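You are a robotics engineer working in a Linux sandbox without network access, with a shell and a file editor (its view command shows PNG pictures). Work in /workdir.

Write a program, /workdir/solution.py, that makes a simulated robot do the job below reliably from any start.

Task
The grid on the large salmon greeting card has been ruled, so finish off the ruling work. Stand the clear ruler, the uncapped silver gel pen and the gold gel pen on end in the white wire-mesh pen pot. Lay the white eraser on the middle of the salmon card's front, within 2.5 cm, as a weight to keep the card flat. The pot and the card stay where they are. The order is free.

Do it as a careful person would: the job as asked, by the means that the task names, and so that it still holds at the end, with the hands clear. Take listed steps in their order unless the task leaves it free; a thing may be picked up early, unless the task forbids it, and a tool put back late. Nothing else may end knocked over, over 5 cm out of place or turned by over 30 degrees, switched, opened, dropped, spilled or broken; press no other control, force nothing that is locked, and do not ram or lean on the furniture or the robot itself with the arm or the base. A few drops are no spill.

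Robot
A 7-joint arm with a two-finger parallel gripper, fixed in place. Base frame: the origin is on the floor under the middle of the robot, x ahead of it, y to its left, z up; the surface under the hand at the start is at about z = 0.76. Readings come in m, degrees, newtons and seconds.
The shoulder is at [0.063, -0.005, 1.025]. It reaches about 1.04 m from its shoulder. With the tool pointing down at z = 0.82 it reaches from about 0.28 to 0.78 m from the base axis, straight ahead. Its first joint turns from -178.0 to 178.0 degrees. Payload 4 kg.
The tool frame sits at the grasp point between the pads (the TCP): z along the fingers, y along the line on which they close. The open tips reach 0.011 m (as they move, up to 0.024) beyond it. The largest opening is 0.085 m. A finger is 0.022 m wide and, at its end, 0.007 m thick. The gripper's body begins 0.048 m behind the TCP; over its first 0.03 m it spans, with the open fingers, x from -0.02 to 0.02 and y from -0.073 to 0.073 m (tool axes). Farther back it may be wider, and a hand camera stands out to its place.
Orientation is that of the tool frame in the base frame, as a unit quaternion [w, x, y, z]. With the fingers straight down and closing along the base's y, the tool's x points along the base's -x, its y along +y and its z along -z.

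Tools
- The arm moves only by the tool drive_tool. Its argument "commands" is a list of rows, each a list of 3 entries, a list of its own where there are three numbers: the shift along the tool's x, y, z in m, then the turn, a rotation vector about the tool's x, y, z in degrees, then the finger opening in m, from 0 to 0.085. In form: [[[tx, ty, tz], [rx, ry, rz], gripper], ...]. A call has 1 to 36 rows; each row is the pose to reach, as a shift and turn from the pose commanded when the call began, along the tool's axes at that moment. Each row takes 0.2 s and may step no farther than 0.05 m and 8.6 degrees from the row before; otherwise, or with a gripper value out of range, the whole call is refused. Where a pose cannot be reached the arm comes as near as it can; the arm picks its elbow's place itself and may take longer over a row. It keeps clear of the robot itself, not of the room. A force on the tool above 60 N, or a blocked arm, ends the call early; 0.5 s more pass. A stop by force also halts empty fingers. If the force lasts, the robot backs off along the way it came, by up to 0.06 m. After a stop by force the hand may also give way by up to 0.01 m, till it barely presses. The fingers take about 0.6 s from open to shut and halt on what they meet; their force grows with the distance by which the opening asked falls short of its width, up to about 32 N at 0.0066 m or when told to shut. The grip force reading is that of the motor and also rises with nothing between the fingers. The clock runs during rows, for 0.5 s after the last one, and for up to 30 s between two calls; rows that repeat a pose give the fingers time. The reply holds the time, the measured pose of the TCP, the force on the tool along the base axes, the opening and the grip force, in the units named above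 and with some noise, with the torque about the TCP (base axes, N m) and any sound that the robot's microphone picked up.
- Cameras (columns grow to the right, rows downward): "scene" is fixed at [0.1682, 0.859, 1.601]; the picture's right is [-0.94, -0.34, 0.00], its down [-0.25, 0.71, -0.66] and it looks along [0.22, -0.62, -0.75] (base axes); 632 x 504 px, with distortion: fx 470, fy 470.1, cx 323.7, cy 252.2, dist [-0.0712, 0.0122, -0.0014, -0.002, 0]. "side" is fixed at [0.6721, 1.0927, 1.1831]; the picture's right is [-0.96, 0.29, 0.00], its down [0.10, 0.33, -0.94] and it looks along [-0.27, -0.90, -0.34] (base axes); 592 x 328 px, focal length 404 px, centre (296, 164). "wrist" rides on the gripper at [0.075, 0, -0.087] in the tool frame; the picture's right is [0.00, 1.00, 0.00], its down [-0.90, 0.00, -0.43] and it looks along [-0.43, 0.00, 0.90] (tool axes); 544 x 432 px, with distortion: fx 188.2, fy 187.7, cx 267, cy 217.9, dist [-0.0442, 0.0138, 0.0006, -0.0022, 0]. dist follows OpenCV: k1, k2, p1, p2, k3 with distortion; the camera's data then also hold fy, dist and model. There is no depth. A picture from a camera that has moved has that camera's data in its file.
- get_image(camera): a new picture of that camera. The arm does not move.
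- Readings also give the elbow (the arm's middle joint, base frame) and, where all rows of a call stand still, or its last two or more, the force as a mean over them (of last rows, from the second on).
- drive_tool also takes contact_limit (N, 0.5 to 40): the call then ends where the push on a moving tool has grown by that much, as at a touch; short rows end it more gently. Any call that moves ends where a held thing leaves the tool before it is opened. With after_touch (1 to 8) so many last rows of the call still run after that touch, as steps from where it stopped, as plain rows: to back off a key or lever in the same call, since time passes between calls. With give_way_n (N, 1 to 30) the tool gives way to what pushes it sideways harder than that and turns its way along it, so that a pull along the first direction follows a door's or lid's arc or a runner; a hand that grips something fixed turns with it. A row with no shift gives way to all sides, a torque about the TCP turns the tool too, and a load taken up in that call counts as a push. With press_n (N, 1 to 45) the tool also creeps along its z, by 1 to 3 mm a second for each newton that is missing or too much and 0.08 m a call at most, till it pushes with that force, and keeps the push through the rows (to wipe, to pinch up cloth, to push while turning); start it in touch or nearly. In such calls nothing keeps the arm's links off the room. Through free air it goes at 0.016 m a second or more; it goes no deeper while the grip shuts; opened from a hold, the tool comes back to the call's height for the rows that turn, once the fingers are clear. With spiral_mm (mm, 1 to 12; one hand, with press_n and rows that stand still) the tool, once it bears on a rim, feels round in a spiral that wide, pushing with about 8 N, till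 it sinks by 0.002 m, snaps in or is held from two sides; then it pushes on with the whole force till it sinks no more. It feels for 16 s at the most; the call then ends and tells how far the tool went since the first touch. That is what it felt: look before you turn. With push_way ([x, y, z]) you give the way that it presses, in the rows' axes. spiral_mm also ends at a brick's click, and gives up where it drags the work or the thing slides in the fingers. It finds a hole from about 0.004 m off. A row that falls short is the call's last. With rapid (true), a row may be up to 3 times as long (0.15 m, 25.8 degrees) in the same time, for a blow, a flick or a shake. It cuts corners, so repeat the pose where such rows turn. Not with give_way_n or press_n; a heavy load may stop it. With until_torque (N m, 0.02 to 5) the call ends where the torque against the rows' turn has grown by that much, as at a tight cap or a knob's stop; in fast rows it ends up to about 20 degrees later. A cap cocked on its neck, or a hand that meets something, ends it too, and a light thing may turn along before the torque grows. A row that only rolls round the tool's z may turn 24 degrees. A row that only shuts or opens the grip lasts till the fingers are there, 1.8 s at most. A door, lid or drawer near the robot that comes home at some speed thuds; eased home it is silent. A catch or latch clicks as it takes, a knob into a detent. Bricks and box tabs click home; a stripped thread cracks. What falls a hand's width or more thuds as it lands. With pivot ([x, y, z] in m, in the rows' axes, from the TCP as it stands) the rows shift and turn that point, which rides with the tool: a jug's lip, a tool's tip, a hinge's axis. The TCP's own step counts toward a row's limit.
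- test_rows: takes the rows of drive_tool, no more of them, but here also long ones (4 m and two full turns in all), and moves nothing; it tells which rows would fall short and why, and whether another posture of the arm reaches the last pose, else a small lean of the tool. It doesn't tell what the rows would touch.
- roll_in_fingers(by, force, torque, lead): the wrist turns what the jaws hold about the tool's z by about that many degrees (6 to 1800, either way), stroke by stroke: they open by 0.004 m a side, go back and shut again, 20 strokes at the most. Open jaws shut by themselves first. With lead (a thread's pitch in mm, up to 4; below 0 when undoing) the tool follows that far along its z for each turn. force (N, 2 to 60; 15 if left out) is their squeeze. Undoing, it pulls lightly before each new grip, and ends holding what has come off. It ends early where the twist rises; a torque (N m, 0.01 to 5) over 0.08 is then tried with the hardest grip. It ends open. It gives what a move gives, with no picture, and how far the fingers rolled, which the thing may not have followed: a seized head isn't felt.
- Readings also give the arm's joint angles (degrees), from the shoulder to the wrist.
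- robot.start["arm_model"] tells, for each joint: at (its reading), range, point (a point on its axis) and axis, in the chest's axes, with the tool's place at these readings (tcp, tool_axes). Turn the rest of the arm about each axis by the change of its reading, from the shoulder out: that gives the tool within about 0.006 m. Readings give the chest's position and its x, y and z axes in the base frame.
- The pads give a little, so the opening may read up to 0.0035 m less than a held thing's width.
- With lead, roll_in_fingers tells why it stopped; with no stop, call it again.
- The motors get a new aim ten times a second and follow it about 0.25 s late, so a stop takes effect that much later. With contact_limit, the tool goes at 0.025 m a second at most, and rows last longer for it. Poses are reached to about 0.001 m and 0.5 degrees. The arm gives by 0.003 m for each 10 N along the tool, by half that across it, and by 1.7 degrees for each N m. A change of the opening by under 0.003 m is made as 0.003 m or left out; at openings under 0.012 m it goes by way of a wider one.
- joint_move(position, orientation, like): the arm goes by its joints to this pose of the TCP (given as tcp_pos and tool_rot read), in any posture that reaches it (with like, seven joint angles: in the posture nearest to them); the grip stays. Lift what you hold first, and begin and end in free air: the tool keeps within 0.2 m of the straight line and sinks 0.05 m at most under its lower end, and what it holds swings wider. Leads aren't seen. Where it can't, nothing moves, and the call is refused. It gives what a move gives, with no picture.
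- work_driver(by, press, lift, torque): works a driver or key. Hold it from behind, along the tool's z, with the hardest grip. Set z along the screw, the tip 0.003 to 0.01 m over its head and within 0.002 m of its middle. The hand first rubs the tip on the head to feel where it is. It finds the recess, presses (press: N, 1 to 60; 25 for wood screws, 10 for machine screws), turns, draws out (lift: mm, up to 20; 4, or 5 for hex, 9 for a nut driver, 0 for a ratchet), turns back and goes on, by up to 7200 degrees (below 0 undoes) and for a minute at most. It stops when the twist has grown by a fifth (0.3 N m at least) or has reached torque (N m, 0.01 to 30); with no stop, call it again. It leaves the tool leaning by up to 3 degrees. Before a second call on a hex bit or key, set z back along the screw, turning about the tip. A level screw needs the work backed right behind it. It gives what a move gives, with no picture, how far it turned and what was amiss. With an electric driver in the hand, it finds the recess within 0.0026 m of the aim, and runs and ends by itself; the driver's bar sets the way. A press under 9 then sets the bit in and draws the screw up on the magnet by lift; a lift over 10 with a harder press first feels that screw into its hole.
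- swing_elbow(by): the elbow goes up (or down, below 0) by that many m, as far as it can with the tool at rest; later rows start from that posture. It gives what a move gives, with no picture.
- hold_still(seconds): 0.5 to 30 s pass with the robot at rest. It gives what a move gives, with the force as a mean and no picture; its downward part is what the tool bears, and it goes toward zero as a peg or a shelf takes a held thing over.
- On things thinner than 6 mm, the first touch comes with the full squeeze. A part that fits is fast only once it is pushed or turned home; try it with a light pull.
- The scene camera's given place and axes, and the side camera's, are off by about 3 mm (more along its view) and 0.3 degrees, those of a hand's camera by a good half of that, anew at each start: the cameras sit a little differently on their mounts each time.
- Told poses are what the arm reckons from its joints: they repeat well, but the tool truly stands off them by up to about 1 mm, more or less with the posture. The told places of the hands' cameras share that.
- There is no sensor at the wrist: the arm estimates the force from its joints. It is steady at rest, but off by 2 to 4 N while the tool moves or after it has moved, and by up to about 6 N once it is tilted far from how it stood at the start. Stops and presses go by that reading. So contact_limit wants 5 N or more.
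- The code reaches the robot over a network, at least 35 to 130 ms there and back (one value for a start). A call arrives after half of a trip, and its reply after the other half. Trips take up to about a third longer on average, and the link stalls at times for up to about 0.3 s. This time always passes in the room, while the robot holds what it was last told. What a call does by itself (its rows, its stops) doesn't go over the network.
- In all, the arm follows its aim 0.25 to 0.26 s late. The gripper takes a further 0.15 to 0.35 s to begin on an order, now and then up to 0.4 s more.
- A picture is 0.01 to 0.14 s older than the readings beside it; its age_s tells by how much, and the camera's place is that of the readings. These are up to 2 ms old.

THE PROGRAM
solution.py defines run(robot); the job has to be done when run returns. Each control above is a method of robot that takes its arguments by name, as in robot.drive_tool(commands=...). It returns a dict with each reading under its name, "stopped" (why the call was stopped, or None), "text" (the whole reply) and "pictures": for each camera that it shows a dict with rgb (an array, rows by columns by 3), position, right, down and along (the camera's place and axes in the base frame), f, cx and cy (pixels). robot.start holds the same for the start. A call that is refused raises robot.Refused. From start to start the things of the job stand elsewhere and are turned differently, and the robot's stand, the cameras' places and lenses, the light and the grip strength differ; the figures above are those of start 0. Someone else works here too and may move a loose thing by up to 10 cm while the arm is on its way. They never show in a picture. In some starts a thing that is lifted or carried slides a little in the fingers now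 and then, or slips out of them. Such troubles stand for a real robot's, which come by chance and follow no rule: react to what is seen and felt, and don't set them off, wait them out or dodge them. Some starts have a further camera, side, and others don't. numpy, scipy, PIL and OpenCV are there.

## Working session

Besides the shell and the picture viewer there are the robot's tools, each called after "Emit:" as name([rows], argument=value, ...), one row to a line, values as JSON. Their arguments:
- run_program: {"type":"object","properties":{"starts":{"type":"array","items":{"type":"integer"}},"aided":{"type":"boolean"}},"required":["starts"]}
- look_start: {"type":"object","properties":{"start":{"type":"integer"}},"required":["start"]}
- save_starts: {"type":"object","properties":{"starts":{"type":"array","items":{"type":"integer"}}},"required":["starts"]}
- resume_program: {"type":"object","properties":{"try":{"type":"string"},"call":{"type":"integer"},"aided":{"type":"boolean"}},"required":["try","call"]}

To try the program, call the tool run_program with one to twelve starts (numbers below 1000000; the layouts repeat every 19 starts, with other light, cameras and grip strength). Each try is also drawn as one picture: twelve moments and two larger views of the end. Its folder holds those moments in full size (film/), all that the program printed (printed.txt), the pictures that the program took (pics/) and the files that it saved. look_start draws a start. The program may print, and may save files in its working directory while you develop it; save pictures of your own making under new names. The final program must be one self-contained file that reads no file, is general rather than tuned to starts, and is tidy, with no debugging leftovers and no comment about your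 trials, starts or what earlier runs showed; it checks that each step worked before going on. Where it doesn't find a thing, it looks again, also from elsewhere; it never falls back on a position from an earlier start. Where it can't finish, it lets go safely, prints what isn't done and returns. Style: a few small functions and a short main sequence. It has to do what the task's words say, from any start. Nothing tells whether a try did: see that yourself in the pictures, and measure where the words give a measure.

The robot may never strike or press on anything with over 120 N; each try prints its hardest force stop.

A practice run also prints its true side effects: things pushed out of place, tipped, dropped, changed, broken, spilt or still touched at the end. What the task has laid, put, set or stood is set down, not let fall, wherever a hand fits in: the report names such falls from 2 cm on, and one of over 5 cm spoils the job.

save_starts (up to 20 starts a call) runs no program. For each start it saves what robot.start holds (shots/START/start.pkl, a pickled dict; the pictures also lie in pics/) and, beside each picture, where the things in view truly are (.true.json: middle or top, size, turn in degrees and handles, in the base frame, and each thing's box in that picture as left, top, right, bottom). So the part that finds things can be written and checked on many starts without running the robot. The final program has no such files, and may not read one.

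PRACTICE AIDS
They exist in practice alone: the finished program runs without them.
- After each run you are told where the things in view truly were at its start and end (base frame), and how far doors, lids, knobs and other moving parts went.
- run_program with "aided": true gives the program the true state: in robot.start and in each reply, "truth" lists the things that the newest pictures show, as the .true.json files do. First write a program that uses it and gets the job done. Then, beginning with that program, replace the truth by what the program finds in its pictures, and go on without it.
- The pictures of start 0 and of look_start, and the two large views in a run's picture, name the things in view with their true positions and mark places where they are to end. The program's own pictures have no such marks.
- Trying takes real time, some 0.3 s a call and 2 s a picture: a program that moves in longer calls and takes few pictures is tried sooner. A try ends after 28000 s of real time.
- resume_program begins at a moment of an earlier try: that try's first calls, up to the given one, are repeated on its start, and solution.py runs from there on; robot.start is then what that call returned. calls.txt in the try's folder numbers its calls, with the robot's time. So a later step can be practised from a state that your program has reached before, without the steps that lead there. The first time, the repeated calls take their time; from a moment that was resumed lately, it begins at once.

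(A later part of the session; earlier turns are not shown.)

```bash
cd /workdir && sed -n 1,470p solution.py
```

```text
"""Lays the eraser on the salmon card and stands both gel pens and the ruler in the pen pot.

Everything is found with the wrist camera. The ruler is too thin to be pinched off the table,
so it is first slid part way over the table's edge.
"""
from collections import namedtuple
from functools import lru_cache

import cv2
import numpy as np
from scipy.spatial.transform import Rotation

ERASER, SILVER, GOLD, RULER = "eraser", "silver gel pen", "gold gel pen", "clear ruler"
POT, CARD, EDGE, TIPPED = "pen pot", "salmon card", "table's edge", "eraser on its narrow side"

# Heights above the floor and sizes, in m.
TABLE, CARD_TOP, POT_FLOOR, POT_RIM, PEN_TOPS, RULER_TOP = 0.760, 0.765, 0.764, 0.858, 0.9, 0.98
POT_RADIUS, CARD_SIDES = 0.040, (0.14, 0.185)
LENGTH = {ERASER: 0.062, TIPPED: 0.062, SILVER: 0.141, GOLD: 0.150, RULER: 0.210}
WIDTH = {ERASER: 0.022, TIPPED: 0.012, SILVER: 0.009, GOLD: 0.012, RULER: 0.032}
FACE = {ERASER: 0.012, TIPPED: 0.022, SILVER: 0.0045, GOLD: 0.005, RULER: 0.001}

# The arm, and the hand in the tool frame.
SHOULDER, UPPER_ARM, FOREARM, WRIST_TO_TCP = np.array([0.06, 0.0, 1.025]), 0.421, 0.314, 0.31
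OPEN, OPEN_TIP = 0.085, np.array([0.0086, 0.0428, 0.011])
SHUT_TIP, HOLE_CORNER = 0.0235, np.array([-0.011, 0, 0.0185])
# Balls (x, y, z, radius) that enclose the fingers, their links, the cameras and the wrist.
HAND_BALLS = np.array(
    [(0, side * y, z, r) for side in (-1, 1)
     for y, z, r in ((0.02, 0.008, 0.016), (0.035, -0.02, 0.018), (0.05, -0.06, 0.022))]
    + [(0.075, 0, -0.097, 0.03), (-0.055, 0, -0.11, 0.03)]
    + [(0, 0, z, 0.046) for z in (-0.09, -0.13, -0.18, -0.24)])

Place = namedtuple("Place", "xy angle")


class Setback(Exception):
    """A step did not work out and has to be begun again."""


def wrap(angle, period=360):
    return (angle + period / 2) % period - period / 2


def direction(angle):
    return np.array([np.cos(np.radians(angle)), np.sin(np.radians(angle))])


def bearing(vector):
    return np.degrees(np.arctan2(vector[1], vector[0]))


def distance(a, b):
    return np.linalg.norm(a - b, axis=-1)


def at(xy, z):
    return np.array([xy[0], xy[1], z])


def turned(axis, angle):
    return Rotation.from_euler(axis, angle, degrees=True).as_matrix()


# ---------------------------------------------------------------- moving

def tool_axes(angles):
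    """Tool axes for (heading, pitch, roll). The camera sits opposite the heading; at pitch 0 the
    fingers point down, at 90 along the heading; roll turns the hand about the heading."""
    heading, pitch, roll = angles
    return turned("ZXY", [heading, roll, 180 - pitch])


def outward(xy):
    return bearing(xy[:2] - SHOULDER[:2])


def drawn_in(xy, z):
    """The point at height z above xy, or nearer the shoulder where the arm would be stretched."""
    return at(xy[:2] - max(distance(xy[:2], SHOULDER[:2]) - 0.58, 0) * direction(outward(xy)), z)


def in_range(heading, xy):
    """The heading, give or take whole turns, that the last joint can reach above xy."""
    middle = outward(xy) - 180
    return middle + wrap(heading - middle)


def posture(tcp, angles):
    """Joint angles that reach a pose with the elbow up."""
    axes = tool_axes(angles)
    wrist = tcp - WRIST_TO_TCP * axes[:, 2] - SHOULDER
    reach = np.linalg.norm(wrist)
    bend = np.arccos(np.clip((reach**2 - UPPER_ARM**2 - FOREARM**2) / (2 * UPPER_ARM * FOREARM), -1, 1))
    lean = np.arccos(wrist[2] / reach) - np.arctan2(FOREARM * np.sin(bend), UPPER_ARM + FOREARM * np.cos(bend))
    swing, lean, bend = bearing(wrist), np.degrees(lean), np.degrees(bend)
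    twist, flex, spin = Rotation.from_matrix(turned("ZY", [swing, lean + bend]).T @ axes).as_euler("ZYZ", degrees=True)
    spin = 180 + angles[0] - swing + wrap(swing - angles[0] - spin)
    return np.array([swing, lean, 0, bend, -twist, flex, spin])


def joint_room(tcp, angles):
    """Degrees left to the nearest joint limit in a pose. The first joint stays clear of the mast.
    A swing of the elbow gains the wrist a little room, above all when the wrist is nearly straight."""
    q = posture(tcp, angles)
    spin = max(170 - abs(q[6]), (195 - abs(q[6])) / 3)
    wrist = max(min(170 - abs(q[4]), spin), (45 - q[5]) / 10)
    return min(105 - q[0], 145 - q[3], q[3] - 10, 117 - q[5], wrist)


class Hand:
    """The robot's hand, moved in the base frame."""

    def __init__(self, robot):
        self.robot, self.opening, self.angles = robot, OPEN, np.zeros(3)
        self.camera_error = np.zeros(3)
        self.read(robot.start)

    def read(self, reply):
        turn = Rotation.from_quat(np.roll(reply["tool_rot"], -1))
        heading, roll, flip = turn.as_euler("ZXY", degrees=True)
        near = self.angles[0]
        self.angles = np.array([near + wrap(heading - near), wrap(180 - flip), roll])
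        self.tcp, self.axes = np.array(reply["tcp_pos"]), turn.as_matrix()
        self.width, self.stopped = reply["gripper_width"], reply["stopped"]

    def point(self, offset):
        return self.tcp + self.axes @ offset

    def row(self, pose, offset):
        axes = tool_axes(pose[3:])
        shift = self.axes.T @ (pose[:3] - axes @ offset - self.tcp)
        turn = Rotation.from_matrix(self.axes.T @ axes).as_rotvec(degrees=True)
        return [shift.tolist(), turn.tolist(), self.opening]

    def move(self, target, angles=None, offset=np.zeros(3), step=0.04, turn=7, **options):
        """Takes the tool point `offset` straight to `target` while the angles change evenly."""
        first = np.r_[self.point(offset), self.angles]
        last = np.r_[target, self.angles if angles is None else angles]
        swept = np.abs(last - first)[3:].sum()
        length = distance(last[:3], first[:3]) + np.radians(swept) * np.linalg.norm(offset)
        count = int(np.ceil(max(length / step, swept / turn, 1)))
        poses = np.linspace(first, last, count + 1)[1:]
        for part in np.array_split(poses, int(np.ceil(max(count / 34, swept / 150)))):
            self.read(self.robot.drive_tool(commands=[self.row(pose, offset) for pose in part], **options))
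            if self.stopped:
                if "contact_limit" in options:
                    return
                raise Setback(f"the move was {self.stopped}")
            if distance(self.point(offset), part[-1, :3]) > 0.01:
                raise Setback("the arm fell short of a pose")

    def lift(self, by, **options):
        self.move(self.tcp + [0, 0, by], **options)

    def rise(self, z):
        """Goes up; once above the pot's rim the fingers come to point nearly down."""
        heading, pitch, _ = self.angles
        if self.tcp[2] < 0.87:
            self.move(at(self.tcp, 0.88), step=0.025)
        if self.tcp[2] < z - 0.005:
            self.move(drawn_in(self.tcp, z), (heading, max(pitch, -10), 0))
        if pitch > 0:
            self.move(self.tcp, (heading, -10, 0))

    def touch_down(self, depth):
        """Sinks until something is felt; tells whether that happened within `depth`."""
        self.lift(-depth, step=0.003, contact_limit=5)
        return bool(self.stopped)

    def grip(self, *openings):
        self.opening = openings[-1]
        rows = [[[0, 0, 0], [0, 0, 0], opening] for opening in openings for _ in range(3)]
        self.read(self.robot.drive_tool(commands=rows))

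    def holds(self, name):
        return self.opening == 0 and abs(self.width - WIDTH[name]) < 0.005

    def jump(self, tcp, angles):
        """Goes by the joints, which also brings the elbow back up."""
        turn = np.roll(Rotation.from_matrix(tool_axes(angles)).as_quat(), 1)
        reply = self.robot.joint_move(position=tcp.tolist(), orientation=turn.tolist(),
                                      like=posture(tcp, angles).tolist())
        self.angles = np.array(angles)
        self.read(reply)

    def look(self):
        """A picture of the wrist camera, together with the state of the hand."""
        picture = self.robot.get_image(camera="wrist")["pictures"]["wrist"]
        return dict(picture, position=picture["position"] + self.axes @ self.camera_error,
                    tcp=self.tcp, axes=self.axes, opening=self.width)


# ---------------------------------------------------------------- seeing

# How things look from above, as bars: from, to, half width in mm, and colour relative to the table's.
LOOKS = {
    ERASER: [(-32, 32, 18, 0.96), (-35, 35, 14, 0.64), (-31, 31, 11, 1.15)],
    TIPPED: [(-36, 36, 18, 0.88), (-34, 34, 12, 0.72), (-31, 31, 6, 1.2)],
    SILVER: [(-67, 69, 11, 0.92), (-70, 58, 7.5, 0.88), (-62, 53, 3.8, (1.08, 1.1, 1.14)),
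             (-46, 59, 1, (1.27, 1.35, 1.5)), (-70.5, -61, 4.5, (0.62, 0.66, 0.74)), (54, 64, 3.5, 0.73),
             (64, 70.5, 1.2, 0.53)],
    GOLD: [(-72, 78, 10.5, 0.92), (-75, 73, 6.5, 0.88), (-65, -43, 3, 1.05), (-42, 48, 2.5, (1.3, 1.1, 0.62)),
           (45, 74, 7, 0.75), (-77, -67, 4, (1.18, 0.98, 0.58)), (66, 75, 7, (1.12, 0.9, 0.46))],
    RULER: [(-105, 105, 16, (1.06, 1.1, 1.2))],
}
RULER_HOLES = (-38, 0, 38)
# Ends, and the ruler's row of holes, count several times over: from, to, half width in mm, and factor.
STRESS = {ERASER: (28, 60, 20, 2), TIPPED: (28, 60, 20, 2), SILVER: (55, 90, 20, 2), GOLD: (55, 90, 20, 2),
          RULER: (0, 120, 9, 12)}
# Lightness, yellowness and redness from red, green and blue.
TINTS = np.float32([(1 / 3, 1 / 3, 1 / 3), (0, 1, -1), (1, -1.3, 0.3)]).T
WEIGHTS = {ERASER: (1, 1, 1.5, 1, 0.65), TIPPED: (1, 1, 1.5, 1, 0.65), SILVER: (1, 1, 1, 2, 2),
           GOLD: (1, 1, 1, 2, 3), RULER: (1, 1, 0.3, 0.5, 0.3)}
# How much a place that is blown out to white still counts.
GLARE = {ERASER: 0.7, TIPPED: 0.7, SILVER: 0.8, GOLD: 1, RULER: 0.4}
# The score from which a fit counts as found.
FOUND = {ERASER: 0.5, TIPPED: 0.5, SILVER: 0.49, GOLD: 0.47, RULER: 0.45, POT: 0.3, CARD: 0.7, EDGE: 0.25}


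def best_fit(fits):
    return max(fits, key=lambda fit: fit[0], default=(0, None))


def grid(middle, size, scale):
    return middle + scale * (np.indices((size, size))[::-1].transpose(1, 2, 0) - size // 2)


def plane_view(picture, middle, half, scale, axes=np.eye(3)):
    """The picture as it falls on the plane through `middle` along the first two axes.
    Returns the logarithm of its colours and a mask of the places that the hand does not hide."""
    columns, rows = (np.arange(-round(h / scale), round(h / scale) + 1) * scale for h in half)
    rays = middle - picture["position"] + columns[None, :, None] * axes[:, 0] + rows[:, None, None] * axes[:, 1]
    depth = np.maximum(rays @ picture["along"], 1e-3)
    x, y = (np.clip(rays @ picture[axis] / depth, -2, 2) for axis in ("right", "down"))
    k1, k2, p1, p2, k3 = picture.get("dist", np.zeros(5))
    r2 = x * x + y * y
    radial = 1 + r2 * (k1 + r2 * (k2 + r2 * k3))
    u = picture["cx"] + picture["f"] * (x * radial + 2 * p1 * x * y + p2 * (r2 + 2 * x * x))
    v = picture["cy"] + picture.get("fy", picture["f"]) * (y * radial + p1 * (r2 + 2 * y * y) + 2 * p2 * x * y)
    height, width = picture["rgb"].shape[:2]
    beside = np.abs(x) - picture["opening"] / 0.29
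    hand = (y > 0.6) | ((beside > 0) & (y > 0.06 + np.maximum(0.45 * (beside - 0.25), 0)))
    seen = (u > 1) & (u < width - 2) & (v > 1) & (v < height - 2) & ~hand
    colours = cv2.remap(np.float32(picture["rgb"]), np.float32(u), np.float32(v), cv2.INTER_LINEAR,
                        borderMode=cv2.BORDER_REPLICATE)
    return np.log(colours + 8), seen


def camera_error(pictures):
    """How far the camera sits from its told place, judged by where the open fingertips show."""
    picture = dict(pictures[0], rgb=np.max([picture["rgb"] for picture in pictures], axis=0))
    tcp, axes, scale = picture["tcp"], picture["axes"], 0.00025
    y, x = np.mgrid[-8:9, -40:41]
    corner = ((x < 0) & (abs(y) < 5)) * -np.sign(y) / 40 + ((y > 0) & (abs(x) < 5)) * np.sign(x) / 8
    tips = []
    for mirror in np.array([(1, 1, 1), (1, -1, 1)]):
        colours, _ = plane_view(picture, tcp + axes @ (OPEN_TIP * mirror), (0.018, 0.01), scale, axes * mirror)
        match = cv2.matchTemplate(np.exp(colours.mean(axis=2)), np.float32(corner), cv2.TM_CCORR)
        tips.append((OPEN_TIP + at(grid(0, len(match), scale).reshape(-1, 2)[match.argmax()], 0)) * mirror)
    told = axes.T @ (picture["position"] - tcp)
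    shrink = 2 * OPEN_TIP[1] / distance(*tips)
    return OPEN_TIP * (1, 0, 1) - shrink * (np.mean(tips, axis=0) - told) - told


def features(colours, seen, scale):
    """Edge direction (two layers), and lightness, yellowness and redness against the surroundings."""
    blurred = cv2.GaussianBlur(colours, (0, 0), max(0.0007 / scale, 0.7))
    tints = (blurred - np.median(blurred, axis=(0, 1))) @ TINTS
    dx, dy = (cv2.Sobel(tints[..., :2], -1, *order, scale=1 / 8) for order in ((1, 0), (0, 1)))
    energy = (dx * dx + dy * dy).sum(axis=2)
    energy += max(3 * np.median(energy[seen]) if seen.any() else 0, (6 * scale) ** 2)
    edges = np.dstack([(dx * dx - dy * dy).sum(axis=2), (2 * dx * dy).sum(axis=2)]) / energy[..., None]
    coarse = np.uint8(np.clip(tints * 100 + 128, 0, 255))
    contrast = tints - (cv2.medianBlur(coarse, int(0.04 / scale) * 2 + 1) - 127.5) / 100
    return np.float32(np.dstack([edges, 0.7 * np.tanh(contrast / (0.2, 0.12, 0.25))]) * seen[..., None])


@lru_cache(maxsize=None)
def pattern(name, scale, angle):
    """The features of a drawing of the thing, and how much each of them counts."""
    points = grid(0, 6 * round((LENGTH[name] / 2 + 0.02) / scale) + 3, scale / 3 * 1000)
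    along, across = points @ direction(angle), np.abs(points @ direction(angle + 90))
    drawing = np.ones(along.shape + (3,), np.float32)
    for first, last, half, colour in LOOKS[name]:
        drawing[(along > first) & (along < last) & (across < half)] = colour
    for hole in RULER_HOLES * (name == RULER):
        drawing[np.hypot((along - hole) / 15, across / 5.5) < 1] = 1
    drawing = cv2.GaussianBlur(np.log(drawing), (0, 0), 1.5)[1::3, 1::3]
    window = ((np.abs(along) < LENGTH[name] * 500 + 12) & (across < WIDTH[name] * 500 + 7))[1::3, 1::3]
    box = tuple(slice(index.min(), index.max() + 1) for index in np.nonzero(window))
    layers = features(drawing, window, scale)[box] * np.float32(WEIGHTS[name])
    first, last, half, stress = STRESS[name]
    stressed = ((np.abs(along) >= first) & (np.abs(along) < last) & (across < half))[1::3, 1::3]
    return layers, np.float32(window * np.where(stressed, stress, 1))[box]


def correlate(image, kernel):
    return cv2.filter2D(np.float32(image), -1, kernel, borderType=cv2.BORDER_CONSTANT)


def likeness(layers, telling, template, window):
    """Normalised correlation of the template with the layers around each of their points.
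    What is missing where the picture is less telling counts less against the fit."""
    overlap = sum(map(correlate, cv2.split(layers), cv2.split(template * window[..., None])))
    energy = correlate((layers**2).sum(axis=2) + 0.03 * telling, window)
    return overlap / np.sqrt(energy * correlate(telling, window * (template**2).sum(axis=2)))


def scan(picture, name, middle, reach, angles, scale):
    """For each point around `middle`: how well the thing fits there, and at which angle."""
    half = reach + LENGTH[name] / 2 + 0.015
    colours, seen = plane_view(picture, at(middle, TABLE + FACE[name]), (half, half), scale)
    layers = features(colours, seen, scale) * np.float32(WEIGHTS[name])
    blown_out = cv2.erode(colours.min(axis=2), np.ones((3, 3))) > np.log(254)
    telling = np.where(blown_out, GLARE[name], 1)
    scores = np.array([likeness(layers, telling, *pattern(name, scale, angle % 360)) for angle in angles])
    points = grid(middle, len(seen), scale)
    near = distance(points, middle) <= reach
    return scores.max(axis=0)[near], points[near], np.array(angles)[scores.argmax(axis=0)][near]


def close_fit(picture, name, place):
    """The score and place of the best fit close to a guess, whichever way round the thing lies."""
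    flips = (0, 180) if name in (SILVER, GOLD) else (0,)
    angles = [round(place.angle) + flip + turn for flip in flips for turn in range(-4, 5)]
    scores, points, turns = scan(picture, name, place.xy, 0.012, angles, 0.001)
    return scores.max(), Place(points[scores.argmax()], turns[scores.argmax()])


def thing_fit(picture, name, middle, reach, allowed):
    """The score and place of the best fit of a lying thing among the allowed points."""
    scores, points, turns = scan(picture, name, middle, reach, range(0, 180, 4), 0.002)
    scores[~allowed(points)] = 0
    fits = []
    while len(fits) < 3 and scores.max() > 0:
        best = scores.argmax()
        fits.append(close_fit(picture, name, Place(points[best], turns[best])))
        scores[distance(points, points[best]) < 0.015] = 0
    return best_fit(fits)


def ring_scores(picture, middle, reach, z):
    """For each point around `middle`: how much of a light ring of the pot's size lies around it."""
    scale, size = 0.002, 2 * round(reach / 0.002) + 1
    colours, seen = plane_view(picture, at(middle, z), (reach + 0.05, reach + 0.05), scale)
    light = np.where(seen, cv2.GaussianBlur(colours.mean(axis=2), (0, 0), 0.5), np.float32("nan"))
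    ridges = []
    for angle in range(0, 360, 8):
        inner, ring, outer = (cv2.getRectSubPix(light, (size, size), len(light) // 2 + r / scale * direction(angle))
                              for r in POT_RADIUS + np.array([-0.004, 0, 0.004]))
        ridges += [np.tanh((ring - side) / 0.05) for side in (inner, outer)]
    return np.nan_to_num(ridges).mean(axis=0), grid(middle, size, scale)


def pot_fit(picture, middle, reach, allowed):
    """The score and place of the pot, from the rings of its rim and its base."""
    (rim, points), (base, _) = (ring_scores(picture, middle, reach, z) for z in (POT_RIM, POT_FLOOR))
    scores = (0.75 * rim + 0.25 * base) * allowed(points)
    return scores.max(), Place(points.reshape(-1, 2)[scores.argmax()], 0)


def card_fit(picture, middle, reach, allowed):
    """The share of the card that shows as one salmon patch, and the middle of that patch."""
    scale = 0.002
    colours, seen = plane_view(picture, at(middle, CARD_TOP), (reach + 0.12, reach + 0.12), scale)
    seen &= allowed(grid(middle, len(seen), scale))
    if not seen.any():
        return 0, None
    table = np.median(colours[seen], axis=0)
    red, green, blue = cv2.split(cv2.GaussianBlur(colours, (0, 0), 1) - table)
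    salmon = seen & (red - green > 0.15) & (green - blue > -0.03) & (red > -0.5)
    salmon = cv2.morphologyEx(np.uint8(salmon), cv2.MORPH_OPEN, np.ones((5, 5)))
    fits = []
    for outline in cv2.findContours(salmon, cv2.RETR_EXTERNAL, cv2.CHAIN_APPROX_SIMPLE)[0]:
        centre, sides, angle = cv2.minAreaRect(outline)
        if (np.sort(sides) * scale < np.add(CARD_SIDES, 0.025)).all():
            xy = middle + (np.array(centre) - len(salmon) // 2) * scale
            share = cv2.contourArea(outline) * scale**2 / np.prod(CARD_SIDES)
            fits.append((min(share, 1 / share), Place(xy, angle)))
    return best_fit(fits)


def edge_fit(picture, middle, reach):
    """How clearly the table's near edge shows, and a point on it with the inward direction."""
    fits = []
    for angle in range(-10, 11):
        colours, seen = plane_view(picture, at(middle, TABLE), (reach, 0.12), 0.001, turned("Z", angle))
        green = colours[..., 1]
        step = (np.tanh(green[:, 4:] - green[:, :-4]) * seen[:, 4:] * seen[:, :-4]).mean(axis=0)
        fits.append((step.max(), Place(middle + (step.argmax() - len(step) // 2) * 0.001 * direction(angle), angle)))
    return best_fit(fits)


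def marks(pictures, hold, tilt, first, last):
    """The marks across a held thing that all the pictures agree on, if it were at this tilt:
    their steps in the three tints, and their strength whichever way they go."""
    slopes = []
    for picture in pictures:
        axes = picture["axes"] @ turned("Y", -tilt)
        middle = picture["tcp"] + picture["axes"] @ hold.pinch + axes[:, 0] * (first + last) / 2
        colours, _ = plane_view(picture, middle, ((last - first) / 2, WIDTH[hold.name] / 4 + 0.0005), 0.001, axes)
        slopes.append(cv2.Sobel(cv2.GaussianBlur(colours, (0, 0), 0.8) @ TINTS, -1, 1, 0, scale=1 / 8))
    agreed = (np.maximum(np.min(slopes, axis=0), 0) + np.minimum(np.max(slopes, axis=0), 0)) / (0.02, 0.02, 0.04)
    strength = 1.5 * np.tanh(np.linalg.norm(agreed, axis=2) / 1.5) ** 2
    return np.float32(np.dstack([np.tanh(agreed), strength]))


def hold_fit(pictures, hold):
    """The score and the hold that fit best, judged against the picture taken as the thing was gripped."""
    picture, tilt, length = hold.gripped
    end, slides = round(length / 0.002) * 0.002 + 0.004, np.arange(-12, 13) * 0.001
    template = np.pad(marks([picture], hold, tilt, 0.02, end), ((0, 0), (0, 100), (0, 0)))
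    fits = []
    for pivot in range(-15, 72):
        layers = marks(pictures, hold, tilt + pivot, 0.02 + slides[0], end + 0.1 + slides[-1])
        scores = cv2.matchTemplate(layers, template, cv2.TM_CCORR_NORMED)[0] - 15 * np.abs(slides) - abs(pivot) / 1000
        fits.append((scores.max(), hold._replace(tilt=tilt + pivot, length=length + slides[scores.argmax()])))
    return best_fit(fits)


# ---------------------------------------------------------------- finding

LOOKOUTS = np.array([(0.42, -0.02), (0.45, 0.28), (0.35, 0.52), (0.58, 0.3)])


class Job:
    """What is known of the table: where things were last seen, and what is in the hand and the pot."""

    def __init__(self, robot):
        self.hand, self.places, self.standing, self.hold = Hand(robot), {}, [], None

    @property
    def pot(self):
        return self.places[POT].xy

    @property
    def pot_top(self):
        return RULER_TOP if RULER in self.standing else PEN_TOPS if self.standing else POT_RIM

    @property
    def travel(self):
        """The height at which the fingers, and what may sag in them, pass over everything."""
        return max(self.pot_top, PEN_TOPS) + 0.045 + (self.hold.length / 3 if self.hold else 0)

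    def look_down(self, xy, aside=0.0):
        """A picture from high above, with xy, or a point to the right of it, ahead of the fingers."""
        xy = xy + aside * direction(outward(xy) - 90)
        hand, way, z = self.hand, outward(xy), max(self.travel + 0.035, 1.02)
        radius = np.clip(distance(xy, SHOULDER[:2]), 0.36, 0.52)
        hand.rise(z)
        if 0 < hand.opening < OPEN:
            hand.grip(OPEN)
        hand.jump(at(SHOULDER[:2] + radius * direction(way) + 0.15 * direction(way - 90), z), (way - 100, -25, 0))
        return hand.look()

    def on_table(self, points):
        return (points - self.places[EDGE].xy) @ direction(self.places[EDGE].angle) > 0

    def may_lie(self, points):
        """Which points are on the table, within reach and not in the pot."""
        in_reach = distance(points, SHOULDER[:2]) < 0.82
        return self.on_table(points) & in_reach & (distance(points, self.pot) > POT_RADIUS)

    def fit(self, picture, name, middle, reach):
        if name == EDGE:
            return edge_fit(picture, middle, reach)
        if name in LENGTH:
            return thing_fit(picture, name, middle, reach, self.may_lie)
        return (pot_fit if name == POT else card_fit)(picture, middle, reach, self.on_table)
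```

```bash
cd /workdir && sed -n 470,935p solution.py
```

```text
        return (pot_fit if name == POT else card_fit)(picture, middle, reach, self.on_table)

    def spot(self, picture, name, near=None):
        """Tells whether a thing shows near its last place, or near another thing, and notes where."""
        score, place = self.fit(picture, name, self.places[near or name].xy, 0.12)
        if score >= FOUND[name]:
            self.places[name] = place
        return score >= FOUND[name]

    def survey(self, names):
        """Looks over the whole table and notes the likeliest place of each of the things."""
        pictures = [self.look_down(xy) for xy in LOOKOUTS]
        if not self.places:
            self.hand.camera_error += camera_error(pictures)
        for name in names:
            fits = [self.fit(picture, name, xy, 0.3) for picture, xy in zip(pictures, LOOKOUTS)]
            self.places[name] = best_fit(fits)[1] or Place(LOOKOUTS[1], 0)

    def find(self, name):
        """Looks down at a thing's last place, then over the whole table, then from one side."""
        for attempt, aside in enumerate([0, 0, 0.08]):
            if attempt == 1:
                self.survey([name])
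            if self.spot(self.look_down(self.places[name].xy, aside), name):
                return self.places[name]
        raise Setback(f"the {name} was not found")

    def find_close(self, name):
        """The place of the thing that the hand is over. A fit that bears out the last one counts for more."""
        picture, last = self.hand.look(), self.places[name]
        score, place = close_fit(picture, name, last)
        score += 0.08 * (distance(place.xy, last.xy) < 0.005)
        score, place = best_fit([(score, place), self.fit(picture, name, last.xy, 0.12)])
        if score < FOUND[name]:
            return self.find(name)
        self.places[name] = place
        return place


# ---------------------------------------------------------------- taking things up

Grip = namedtuple("Grip", "tcp angles")
OVERHANG = 0.062


class Hold(namedtuple("Hold", "name pinch tilt length gripped origin")):
    """A thing in the fingers: from the tool point `pinch` its foot is `length` away, `tilt` off the tool's x."""

    def point(self, above_foot=0.0):
        return self.pinch + (self.length - above_foot) * turned("Y", -self.tilt)[:, 0]


def pot_room(job, grip):
    """Gap between the hand in a pose and the pot with what leans out of it."""
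    balls = grip.tcp + HAND_BALLS[:, :3] @ tool_axes(grip.angles).T
    apart, z = distance(balls[:, :2], job.pot), balls[:, 2]
    drums = [(POT_RADIUS, TABLE, POT_RIM)] + bool(job.standing) * [(0.06, POT_RIM, job.pot_top)]
    gaps = [np.hypot(np.maximum(apart - radius, 0), z - np.clip(z, low, high)) for radius, low, high in drums]
    return np.min(gaps - HAND_BALLS[:, 3])


def ease(job, grip):
    """1 where the joints and the hand have room to spare in a pose, 0 or less where they have none."""
    return min(1, joint_room(*grip) / 12, pot_room(job, grip) / 0.015)


def ease_above(job, grip, top):
    """The least ease on the way up from a pose."""
    return min(ease(job, Grip(tcp, grip.angles)) for tcp in np.linspace(grip.tcp, drawn_in(grip.tcp, top), 7))


def easiest(job, grips):
    """The first of the grips that has room enough on the way up, or else the one that has most."""
    eases = [ease_above(job, grip, job.travel + 0.02) for grip in grips]
    if max(eases) <= 0:
        raise Setback("no grip is within reach")
    return grips[int(np.argmax(eases))]


def table_grip(place, reach, pitch):
    """Pose with the fingertips on the table astride a thing, `reach` along it from its middle."""
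    xy = place.xy + reach * direction(place.angle)
    angles = np.array([in_range(place.angle + 180 * (reach < 0), xy), pitch, 0])
    low_corner = direction(-pitch) @ (SHUT_TIP, 0.011)
    return Grip(at(xy - 0.02 * tool_axes(angles)[:2, 2], TABLE + low_corner), angles)


def eraser_grip(job, name, place):
    return easiest(job, [table_grip(Place(place.xy, place.angle + turn), 0, pitch)
                         for pitch in (-25, -35, -12) for turn in (0, 180)])


def pen_grip(job, name, place):
    """Near the writing end where there is room, so that the pen comes to stand on its back end."""
    front, back = LENGTH[name] / 2 - 0.022, 0.014 - LENGTH[name] / 2
    return easiest(job, [table_grip(place, reach, pitch) for reach in (front, back) for pitch in (-12, -25, -35)])


def overhang_grip(job, name, place):
    """Pose with the fingers astride the end of the ruler that juts over the table's edge."""
    edge = job.places[EDGE]
    askew = wrap(place.angle - edge.angle, 180)
    if abs(askew) > 8 or LENGTH[name] / 2 - (place.xy - edge.xy) @ direction(edge.angle) < OVERHANG - 0.008:
        raise Setback(f"the {name} does not jut out far enough")
    angles = np.array([in_range(edge.angle + askew + 180, place.xy), -20, 0])
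    pinch = at(place.xy + 0.072 * direction(angles[0]), TABLE + FACE[name])
    return Grip(pinch - 0.01 * tool_axes(angles)[:, 2], angles)


def approach(job, name, plan, opening, back=0.0):
    """Brings the open hand just over a thing, and follows it until the picture agrees."""
    hand, place = job.hand, job.places[name]
    for _ in range(6):
        grip = plan(job, name, place)
        over = grip.tcp + at(back * direction(grip.angles[0]), 0.03)
        if hand.opening != opening:
            hand.grip(opening)
        if distance(over, hand.tcp) > 0.025 or np.abs(grip.angles - hand.angles).max() > 15:
            hand.rise(job.travel)
            hand.move(drawn_in(over, job.travel), grip.angles)
        hand.move(over, grip.angles, step=0.025)
        last, place = place, job.find_close(name)
        grip = plan(job, name, place)
        ready = np.abs(grip.angles - hand.angles).max() < 5 and hand.opening == opening
        if ready and distance(place.xy, last.xy) < 0.005:
            return grip
    raise Setback(f"the {name} could not be fixed in the picture")


def close_on(job, name):
    """Shuts the fingers and notes how the thing lies in them."""
    hand = job.hand
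    hand.grip(WIDTH[name] + 0.006, 0.0)
    back = direction(hand.angles[0] + 180)
    expected = hand.tcp[:2] + ((job.places[name].xy - hand.tcp[:2]) @ back) * back
    picture = hand.look()
    _, place = close_fit(picture, name, Place(expected, hand.angles[0]))
    if not hand.holds(name) or distance(place.xy, expected) > 0.01:
        raise Setback(f"the {name} is not in the fingers as planned")
    tilt = -hand.angles[1]
    axis = turned("Y", -tilt)[:, 0]
    middle = hand.axes.T @ (at(place.xy, TABLE + FACE[name]) - hand.tcp) * (1, 0, 1)
    reach = middle[0] / axis[0]
    length = reach + LENGTH[name] / 2
    job.hold = Hold(name, middle - reach * axis, tilt, length, (picture, tilt, length), Grip(hand.tcp, hand.angles))


def pick_up(job, name, plan):
    hand = job.hand
    grip = approach(job, name, plan, WIDTH[name] + 0.024)
    hand.move(grip.tcp + [0, 0, 0.017], grip.angles, step=0.01)
    hand.touch_down(0.022)
    hand.lift(0.0012)
    close_on(job, name)
    hand.lift(0.01)
    hand.move(drawn_in(hand.tcp, job.travel), step=0.025)


def check_held(job):
    if not job.hand.holds(job.hold.name):
        raise Setback(f"the {job.hold.name} has slipped out")


def let_go(job):
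    """Opens the fingers a little and takes them up out of the way."""
    name, job.hold = job.hold.name, None
    job.hand.grip(WIDTH[name] + 0.008, WIDTH[name] + 0.02)
    job.hand.lift(0.04, step=0.01)


def recover(job):
    """Lays what is still in the fingers back where it was taken up, and frees the hand.
    The way down is slanted, so that a thing that hangs in the fingers is drawn out flat."""
    hand = job.hand
    if job.hold and hand.holds(job.hold.name):
        tcp, (heading, _, _) = job.hold.origin
        hand.rise(hand.tcp[2] + max(job.travel - 0.03 - hand.point(job.hold.point())[2], 0))
        hand.move(drawn_in(tcp[:2] - 0.07 * direction(heading), hand.tcp[2]), (heading, -min(job.hold.tilt, 40), 0))
        hand.move(tcp + at(-0.07 * direction(heading), 0.16))
        hand.move(tcp + [0, 0, 0.04], step=0.005, contact_limit=15)
        hand.touch_down(0.043)
        let_go(job)
    job.hold = None
    hand.grip(min(hand.width + 0.015, OPEN))
    hand.rise(job.travel)


# ---------------------------------------------------------------- the eraser

def eraser_is_laid(job, picture):
    job.spot(picture, CARD)
    card = job.places[CARD].xy
    score, place = job.fit(picture, ERASER, card, 0.1)
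    if score < FOUND[ERASER] - 0.1:
        return False
    job.places[ERASER] = place
    return distance(place.xy, card) < 0.018


def tip_back(job):
    """Rolls the eraser, if it has come to stand on its narrow side, back onto its face."""
    hand = job.hand
    job.places[TIPPED] = job.places[ERASER]
    job.find(TIPPED)
    grip = approach(job, TIPPED, eraser_grip, 0.036)
    hand.move(grip.tcp + [0, 0, 0.01], grip.angles, step=0.005, contact_limit=5)
    hand.grip(0.018, 0.0)
    if not hand.holds(TIPPED):
        raise Setback(f"the {TIPPED} is not in the fingers")
    base = hand.axes.T @ (at(job.places[TIPPED].xy, TABLE) - hand.tcp) * (1, 0, 1)
    rolled = easiest(job, [Grip(hand.tcp, hand.angles + (0, 0, roll)) for roll in (-42, 42)])
    hand.move(hand.point(base) + [0, 0, 0.005], rolled.angles, base, turn=4)
    hand.grip(0.02)
    hand.move(hand.point([0, 0, -0.04]), step=0.005)
    job.places[ERASER] = job.places[TIPPED]
    job.find(ERASER)


def lay_eraser(job):
    hand = job.hand
    card = job.find(CARD).xy
    if not works(job, Job.find, ERASER):
        tip_back(job)
    pick_up(job, ERASER, eraser_grip)
    middle = job.hold.point(LENGTH[ERASER] / 2)
    angles = (outward(card) - 180, hand.angles[1], 0)
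    before = at(card - 0.12 * direction(outward(card)), job.travel - 0.025)
    hand.move(before, angles, middle)
    card = job.places[CARD].xy if job.spot(hand.look(), CARD) else job.find(CARD).xy
    hand.move(at(card, 0.85), angles, middle, step=0.025)
    hand.move(at(card, CARD_TOP + 0.035), angles, middle, step=0.025)
    check_held(job)
    if not hand.touch_down(0.04):
        raise Setback("the card was not felt")
    hand.lift(0.001)
    let_go(job)
    hand.move(before, angles, middle, step=0.025)
    if not eraser_is_laid(job, hand.look()):
        raise Setback("the eraser is not on the middle of the card")


def check_eraser(job):
    """Lays the eraser anew unless it is still seen on the middle of the card."""
    card = job.places[CARD].xy
    if not any(eraser_is_laid(job, job.look_down(card, aside)) for aside in (0, 0.08)):
        lay_eraser(job)


# ---------------------------------------------------------------- standing things in the pot

# Where a foot is set down, in m ahead and to the left of the pot's middle, and the lean (pitch, roll)
# given before letting go. The pens cross each other and leave the far side free for the ruler.
FIRST_PEN = [((0, 0.013), (0, 12)), ((0, 0.013), (0, 12)), ((0, 0), (0, 12))]
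SECOND_PEN = [((-0.015, -0.013), (0, -12)), ((-0.015, 0.01), (0, 12)), ((0.012, -0.012), (0, -12))]
RULER_SLOTS = [((0.02, 0), (-6, 0)), ((0.023, 0), (-6, 0)), ((0.012, 0), (-6, 0))]


def pot_heading(pot):
    """The heading from which the arm has most room to work over the pot."""
    return max(outward(pot) + np.arange(-110, -50, 5),
               key=lambda heading: min(joint_room(at(pot, z), (heading, 75, 0)) for z in (0.88, 1.07)))


def measure_hold(job):
    """Nods the hand, so that only the held thing stays put in the pictures, and sees how it has slid."""
    hand, tcp, angles = job.hand, job.hand.tcp, job.hand.angles
    for _ in range(2):
        pictures = [hand.look()]
        for nod in ((2, -3, 0), (-2, -6, 0)):
            hand.move(tcp, angles + nod)
            pictures.append(hand.look())
        check_held(job)
        score, hold = hold_fit(pictures, job.hold)
        if score > 0.28:
            job.hold = hold
            return pictures[0]
        hand.move(tcp, angles)
    raise Setback(f"the {job.hold.name} could not be made out in the fingers")


def seat(job, xy, heading):
    """Lowers the held thing upright at xy; tells whether its foot came to rest on the pot's floor."""
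    hand, above = job.hand, max(job.pot_top, PEN_TOPS) + 0.015
    for _ in range(4):
        foot = job.hold.point()
        hand.move(at(xy, above), (heading, min(90 - job.hold.tilt, 82), 0), foot)
        measure_hold(job)
        if distance(job.hold.point(), foot) < 0.01:
            break
    foot = job.hold.point()
    hand.move(at(xy, above), (heading, min(90 - job.hold.tilt, 82), 0), foot)
    felt = hand.touch_down(above - POT_FLOOR + 0.02)
    check_held(job)
    if felt and hand.point(foot)[2] < POT_FLOOR + 0.012:
        return True
    hand.move(at(xy, above), offset=foot, step=0.02)
    return False


def lies_about(job, name):
    """Tells whether the thing shows on the table round the pot, at the same place from two sides."""
    picture = job.look_down(job.pot)
    job.spot(picture, POT)
    score, place = job.fit(picture, name, job.pot, 0.3)
    if score < FOUND[name] + 0.04:
        return False
    score, job.places[name] = close_fit(job.look_down(job.pot, aside=-0.1), name, place)
    return score > FOUND[name] + 0.04 and distance(job.places[name].xy, place.xy) < 0.006


def check_pot(job, picture):
    """Sees where the pot stands now. A faint fit will do where it bears out the last place."""
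    score, place = job.fit(picture, POT, job.pot, 0.12)
    if score >= FOUND[POT]:
        job.places[POT] = place
    elif distance(place.xy, job.pot) > 0.01:
        job.find(POT)


def stand_in_pot(job, slots):
    hand, name = job.hand, job.hold.name
    heading = pot_heading(job.pot)
    ahead, left = direction(heading), direction(heading + 90)
    hand.move(at(job.pot + 0.05 * ahead + 0.085 * left, job.travel), (heading, -job.hold.tilt, 0))
    check_pot(job, measure_hold(job))
    for spot, lean in slots:
        if seat(job, job.pot + spot[0] * ahead + spot[1] * left, heading):
            break
    else:
        raise Setback(f"the {name} did not reach the pot's floor")
    foot = job.hold.point()
    hand.move(hand.point(foot) + [0, 0, 0.002], hand.angles + (0, *lean), foot, turn=3)
    check_held(job)
    job.hold = None
    hand.grip(WIDTH[name] + 0.016)
    hand.lift(0.05, step=0.01)
    job.standing.append(name)
    if lies_about(job, name):
        job.standing.remove(name)
        raise Setback(f"the {name} is lying on the table")


def stand_pen(job, name):
    job.find(name)
    pick_up(job, name, pen_grip)
    stand_in_pot(job, SECOND_PEN if job.standing else FIRST_PEN)


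# ---------------------------------------------------------------- the ruler

def hole_grip(xy, heading):
    """Pose with a corner of each finger in one of the ruler's outer holes."""
    angles = np.array([heading, -35, 0])
    return Grip(at(xy, TABLE) - tool_axes(angles) @ HOLE_CORNER, angles)


def slide_ease(job, way):
    """How much room the arm, the hand and the ruler have along a way of (x, y, heading) rows."""
    eases = [ease_above(job, hole_grip(row[:2], row[2]), top) for row, top in ((way[0], job.travel), (way[-1], 0.88))]
    for x, y, heading in np.vstack([np.linspace(a, b, 9) for a, b in zip(way, way[1:])]):
        xy, along = np.array([x, y]), direction(heading + 90)
        nearest = xy + along * np.clip((job.pot - xy) @ along, -LENGTH[RULER] / 2, LENGTH[RULER] / 2)
        gap = distance(nearest, job.pot) - POT_RADIUS - WIDTH[RULER] / 2
        eases += [ease(job, hole_grip(xy, heading)), gap / 0.02]
    return min(eases)


def slide_way(job, place):
    """The shortest roomy way that leaves the ruler jutting straight out over the table's edge."""
    edge = job.places[EDGE]
    inward, side = direction(edge.angle), direction(edge.angle + 90)
    ways = []
    for offset in np.arange(max(0.38, job.pot @ side + 0.09), 0.6, 0.04):
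        goal = edge.xy + (LENGTH[RULER] / 2 - OVERHANG) * inward + (offset - edge.xy @ side) * side
        for first in (in_range(place.angle + turn, place.xy) for turn in (90, -90)):
            for last in (in_range(edge.angle + turn, goal) for turn in (90, -90)):
                start, end = np.r_[place.xy, first], np.r_[goal, last]
                for moved, swung in ((0.5, 0.5), (0.7, 0.2), (0.3, 0.8), (1, 0), (0, 1)):
                    cost = distance(goal, place.xy) + abs(last - first) / 400 + abs(moved - swung) / 50
                    ways.append((cost, [start, start + (end - start) * [moved, moved, swung], end]))
    fits = []
    for _, way in sorted(ways, key=lambda entry: entry[0]):
        fits.append((slide_ease(job, way), way))
        if fits[-1][0] >= 1:
            break
    room, way = best_fit(fits)
    if room <= 0:
        raise Setback("there is no room to slide the ruler")
    return way


def slide_ruler(job):
    """Pinches the ruler through its holes and slides it until one end juts over the table's edge."""
    hand = job.hand
    grip = approach(job, RULER, lambda job, _, place: hole_grip(place.xy, slide_way(job, place)[0][2]), 0.064, 0.03)
    way = slide_way(job, job.places[RULER])
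    hand.move(grip.tcp + [0, 0, 0.01], grip.angles, step=0.015)
    hand.touch_down(0.018)
    hand.grip(0.052, 0.042)
    if hand.width < 0.045:
        raise Setback("the fingers missed the ruler's holes")
    hand.lift(0.0025)
    z = hand.point(HOLE_CORNER)[2]
    for x, y, heading in way[1:]:
        hand.move([x, y, z], (heading, -35, 0), HOLE_CORNER, step=0.01, turn=5)
    job.places[RULER] = Place(way[-1][:2], job.places[EDGE].angle)
    hand.grip(0.06)
    hand.lift(0.04, step=0.02)


def stand_ruler(job):
    hand = job.hand
    job.find(RULER)
    slide_ruler(job)
    picture = job.look_down(job.places[RULER].xy)
    if not (job.spot(picture, RULER) and job.spot(picture, EDGE, near=RULER)):
        raise Setback("the ruler was not seen at the table's edge")
    grip = approach(job, RULER, overhang_grip, 0.05)
    hand.move(grip.tcp, grip.angles, step=0.004, contact_limit=6)
    if distance(hand.tcp, grip.tcp) > 0.004:
        raise Setback("the fingers did not get astride the ruler")
    close_on(job, RULER)
    hand.lift(0.015, step=0.01)
    hand.move(at(hand.tcp[:2] - 0.08 * direction(hand.angles[0]), job.travel), step=0.025)
    stand_in_pot(job, RULER_SLOTS)


# ---------------------------------------------------------------- the job

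def get_bearings(job):
    job.survey([EDGE, POT, CARD, ERASER, SILVER, GOLD, RULER])
    job.find(POT)


def works(job, step, *arguments):
    try:
        step(job, *arguments)
    except (Setback, job.hand.robot.Refused) as trouble:
        print(f"Setback: {trouble}.")
        return False
    return True


def attempt(job, step, *arguments, tries=5):
    """Runs a step until it works, freeing the hand after each setback; tells whether it did."""
    for _ in range(tries):
        if works(job, step, *arguments):
            return True
        if not any(works(job, recover) for _ in range(3)):
            break
    return False


def run(robot):
    job = Job(robot)
    if not attempt(job, get_bearings, tries=2):
        print("Not done: nothing was moved, as the pen pot was not found.")
        return
    attempt(job, lay_eraser)
    done = {}
    for pen in sorted((SILVER, GOLD), key=lambda pen: distance(job.places[pen].xy, job.pot)):
        done[pen] = attempt(job, stand_pen, pen)
    done[RULER] = attempt(job, stand_ruler, tries=6)
    done[ERASER] = attempt(job, check_eraser, tries=3)
    left = [name for name in done if not done[name]]
    print(f"Not done: the {', the '.join(left)} could not be put in place." if left else "Done.")
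```

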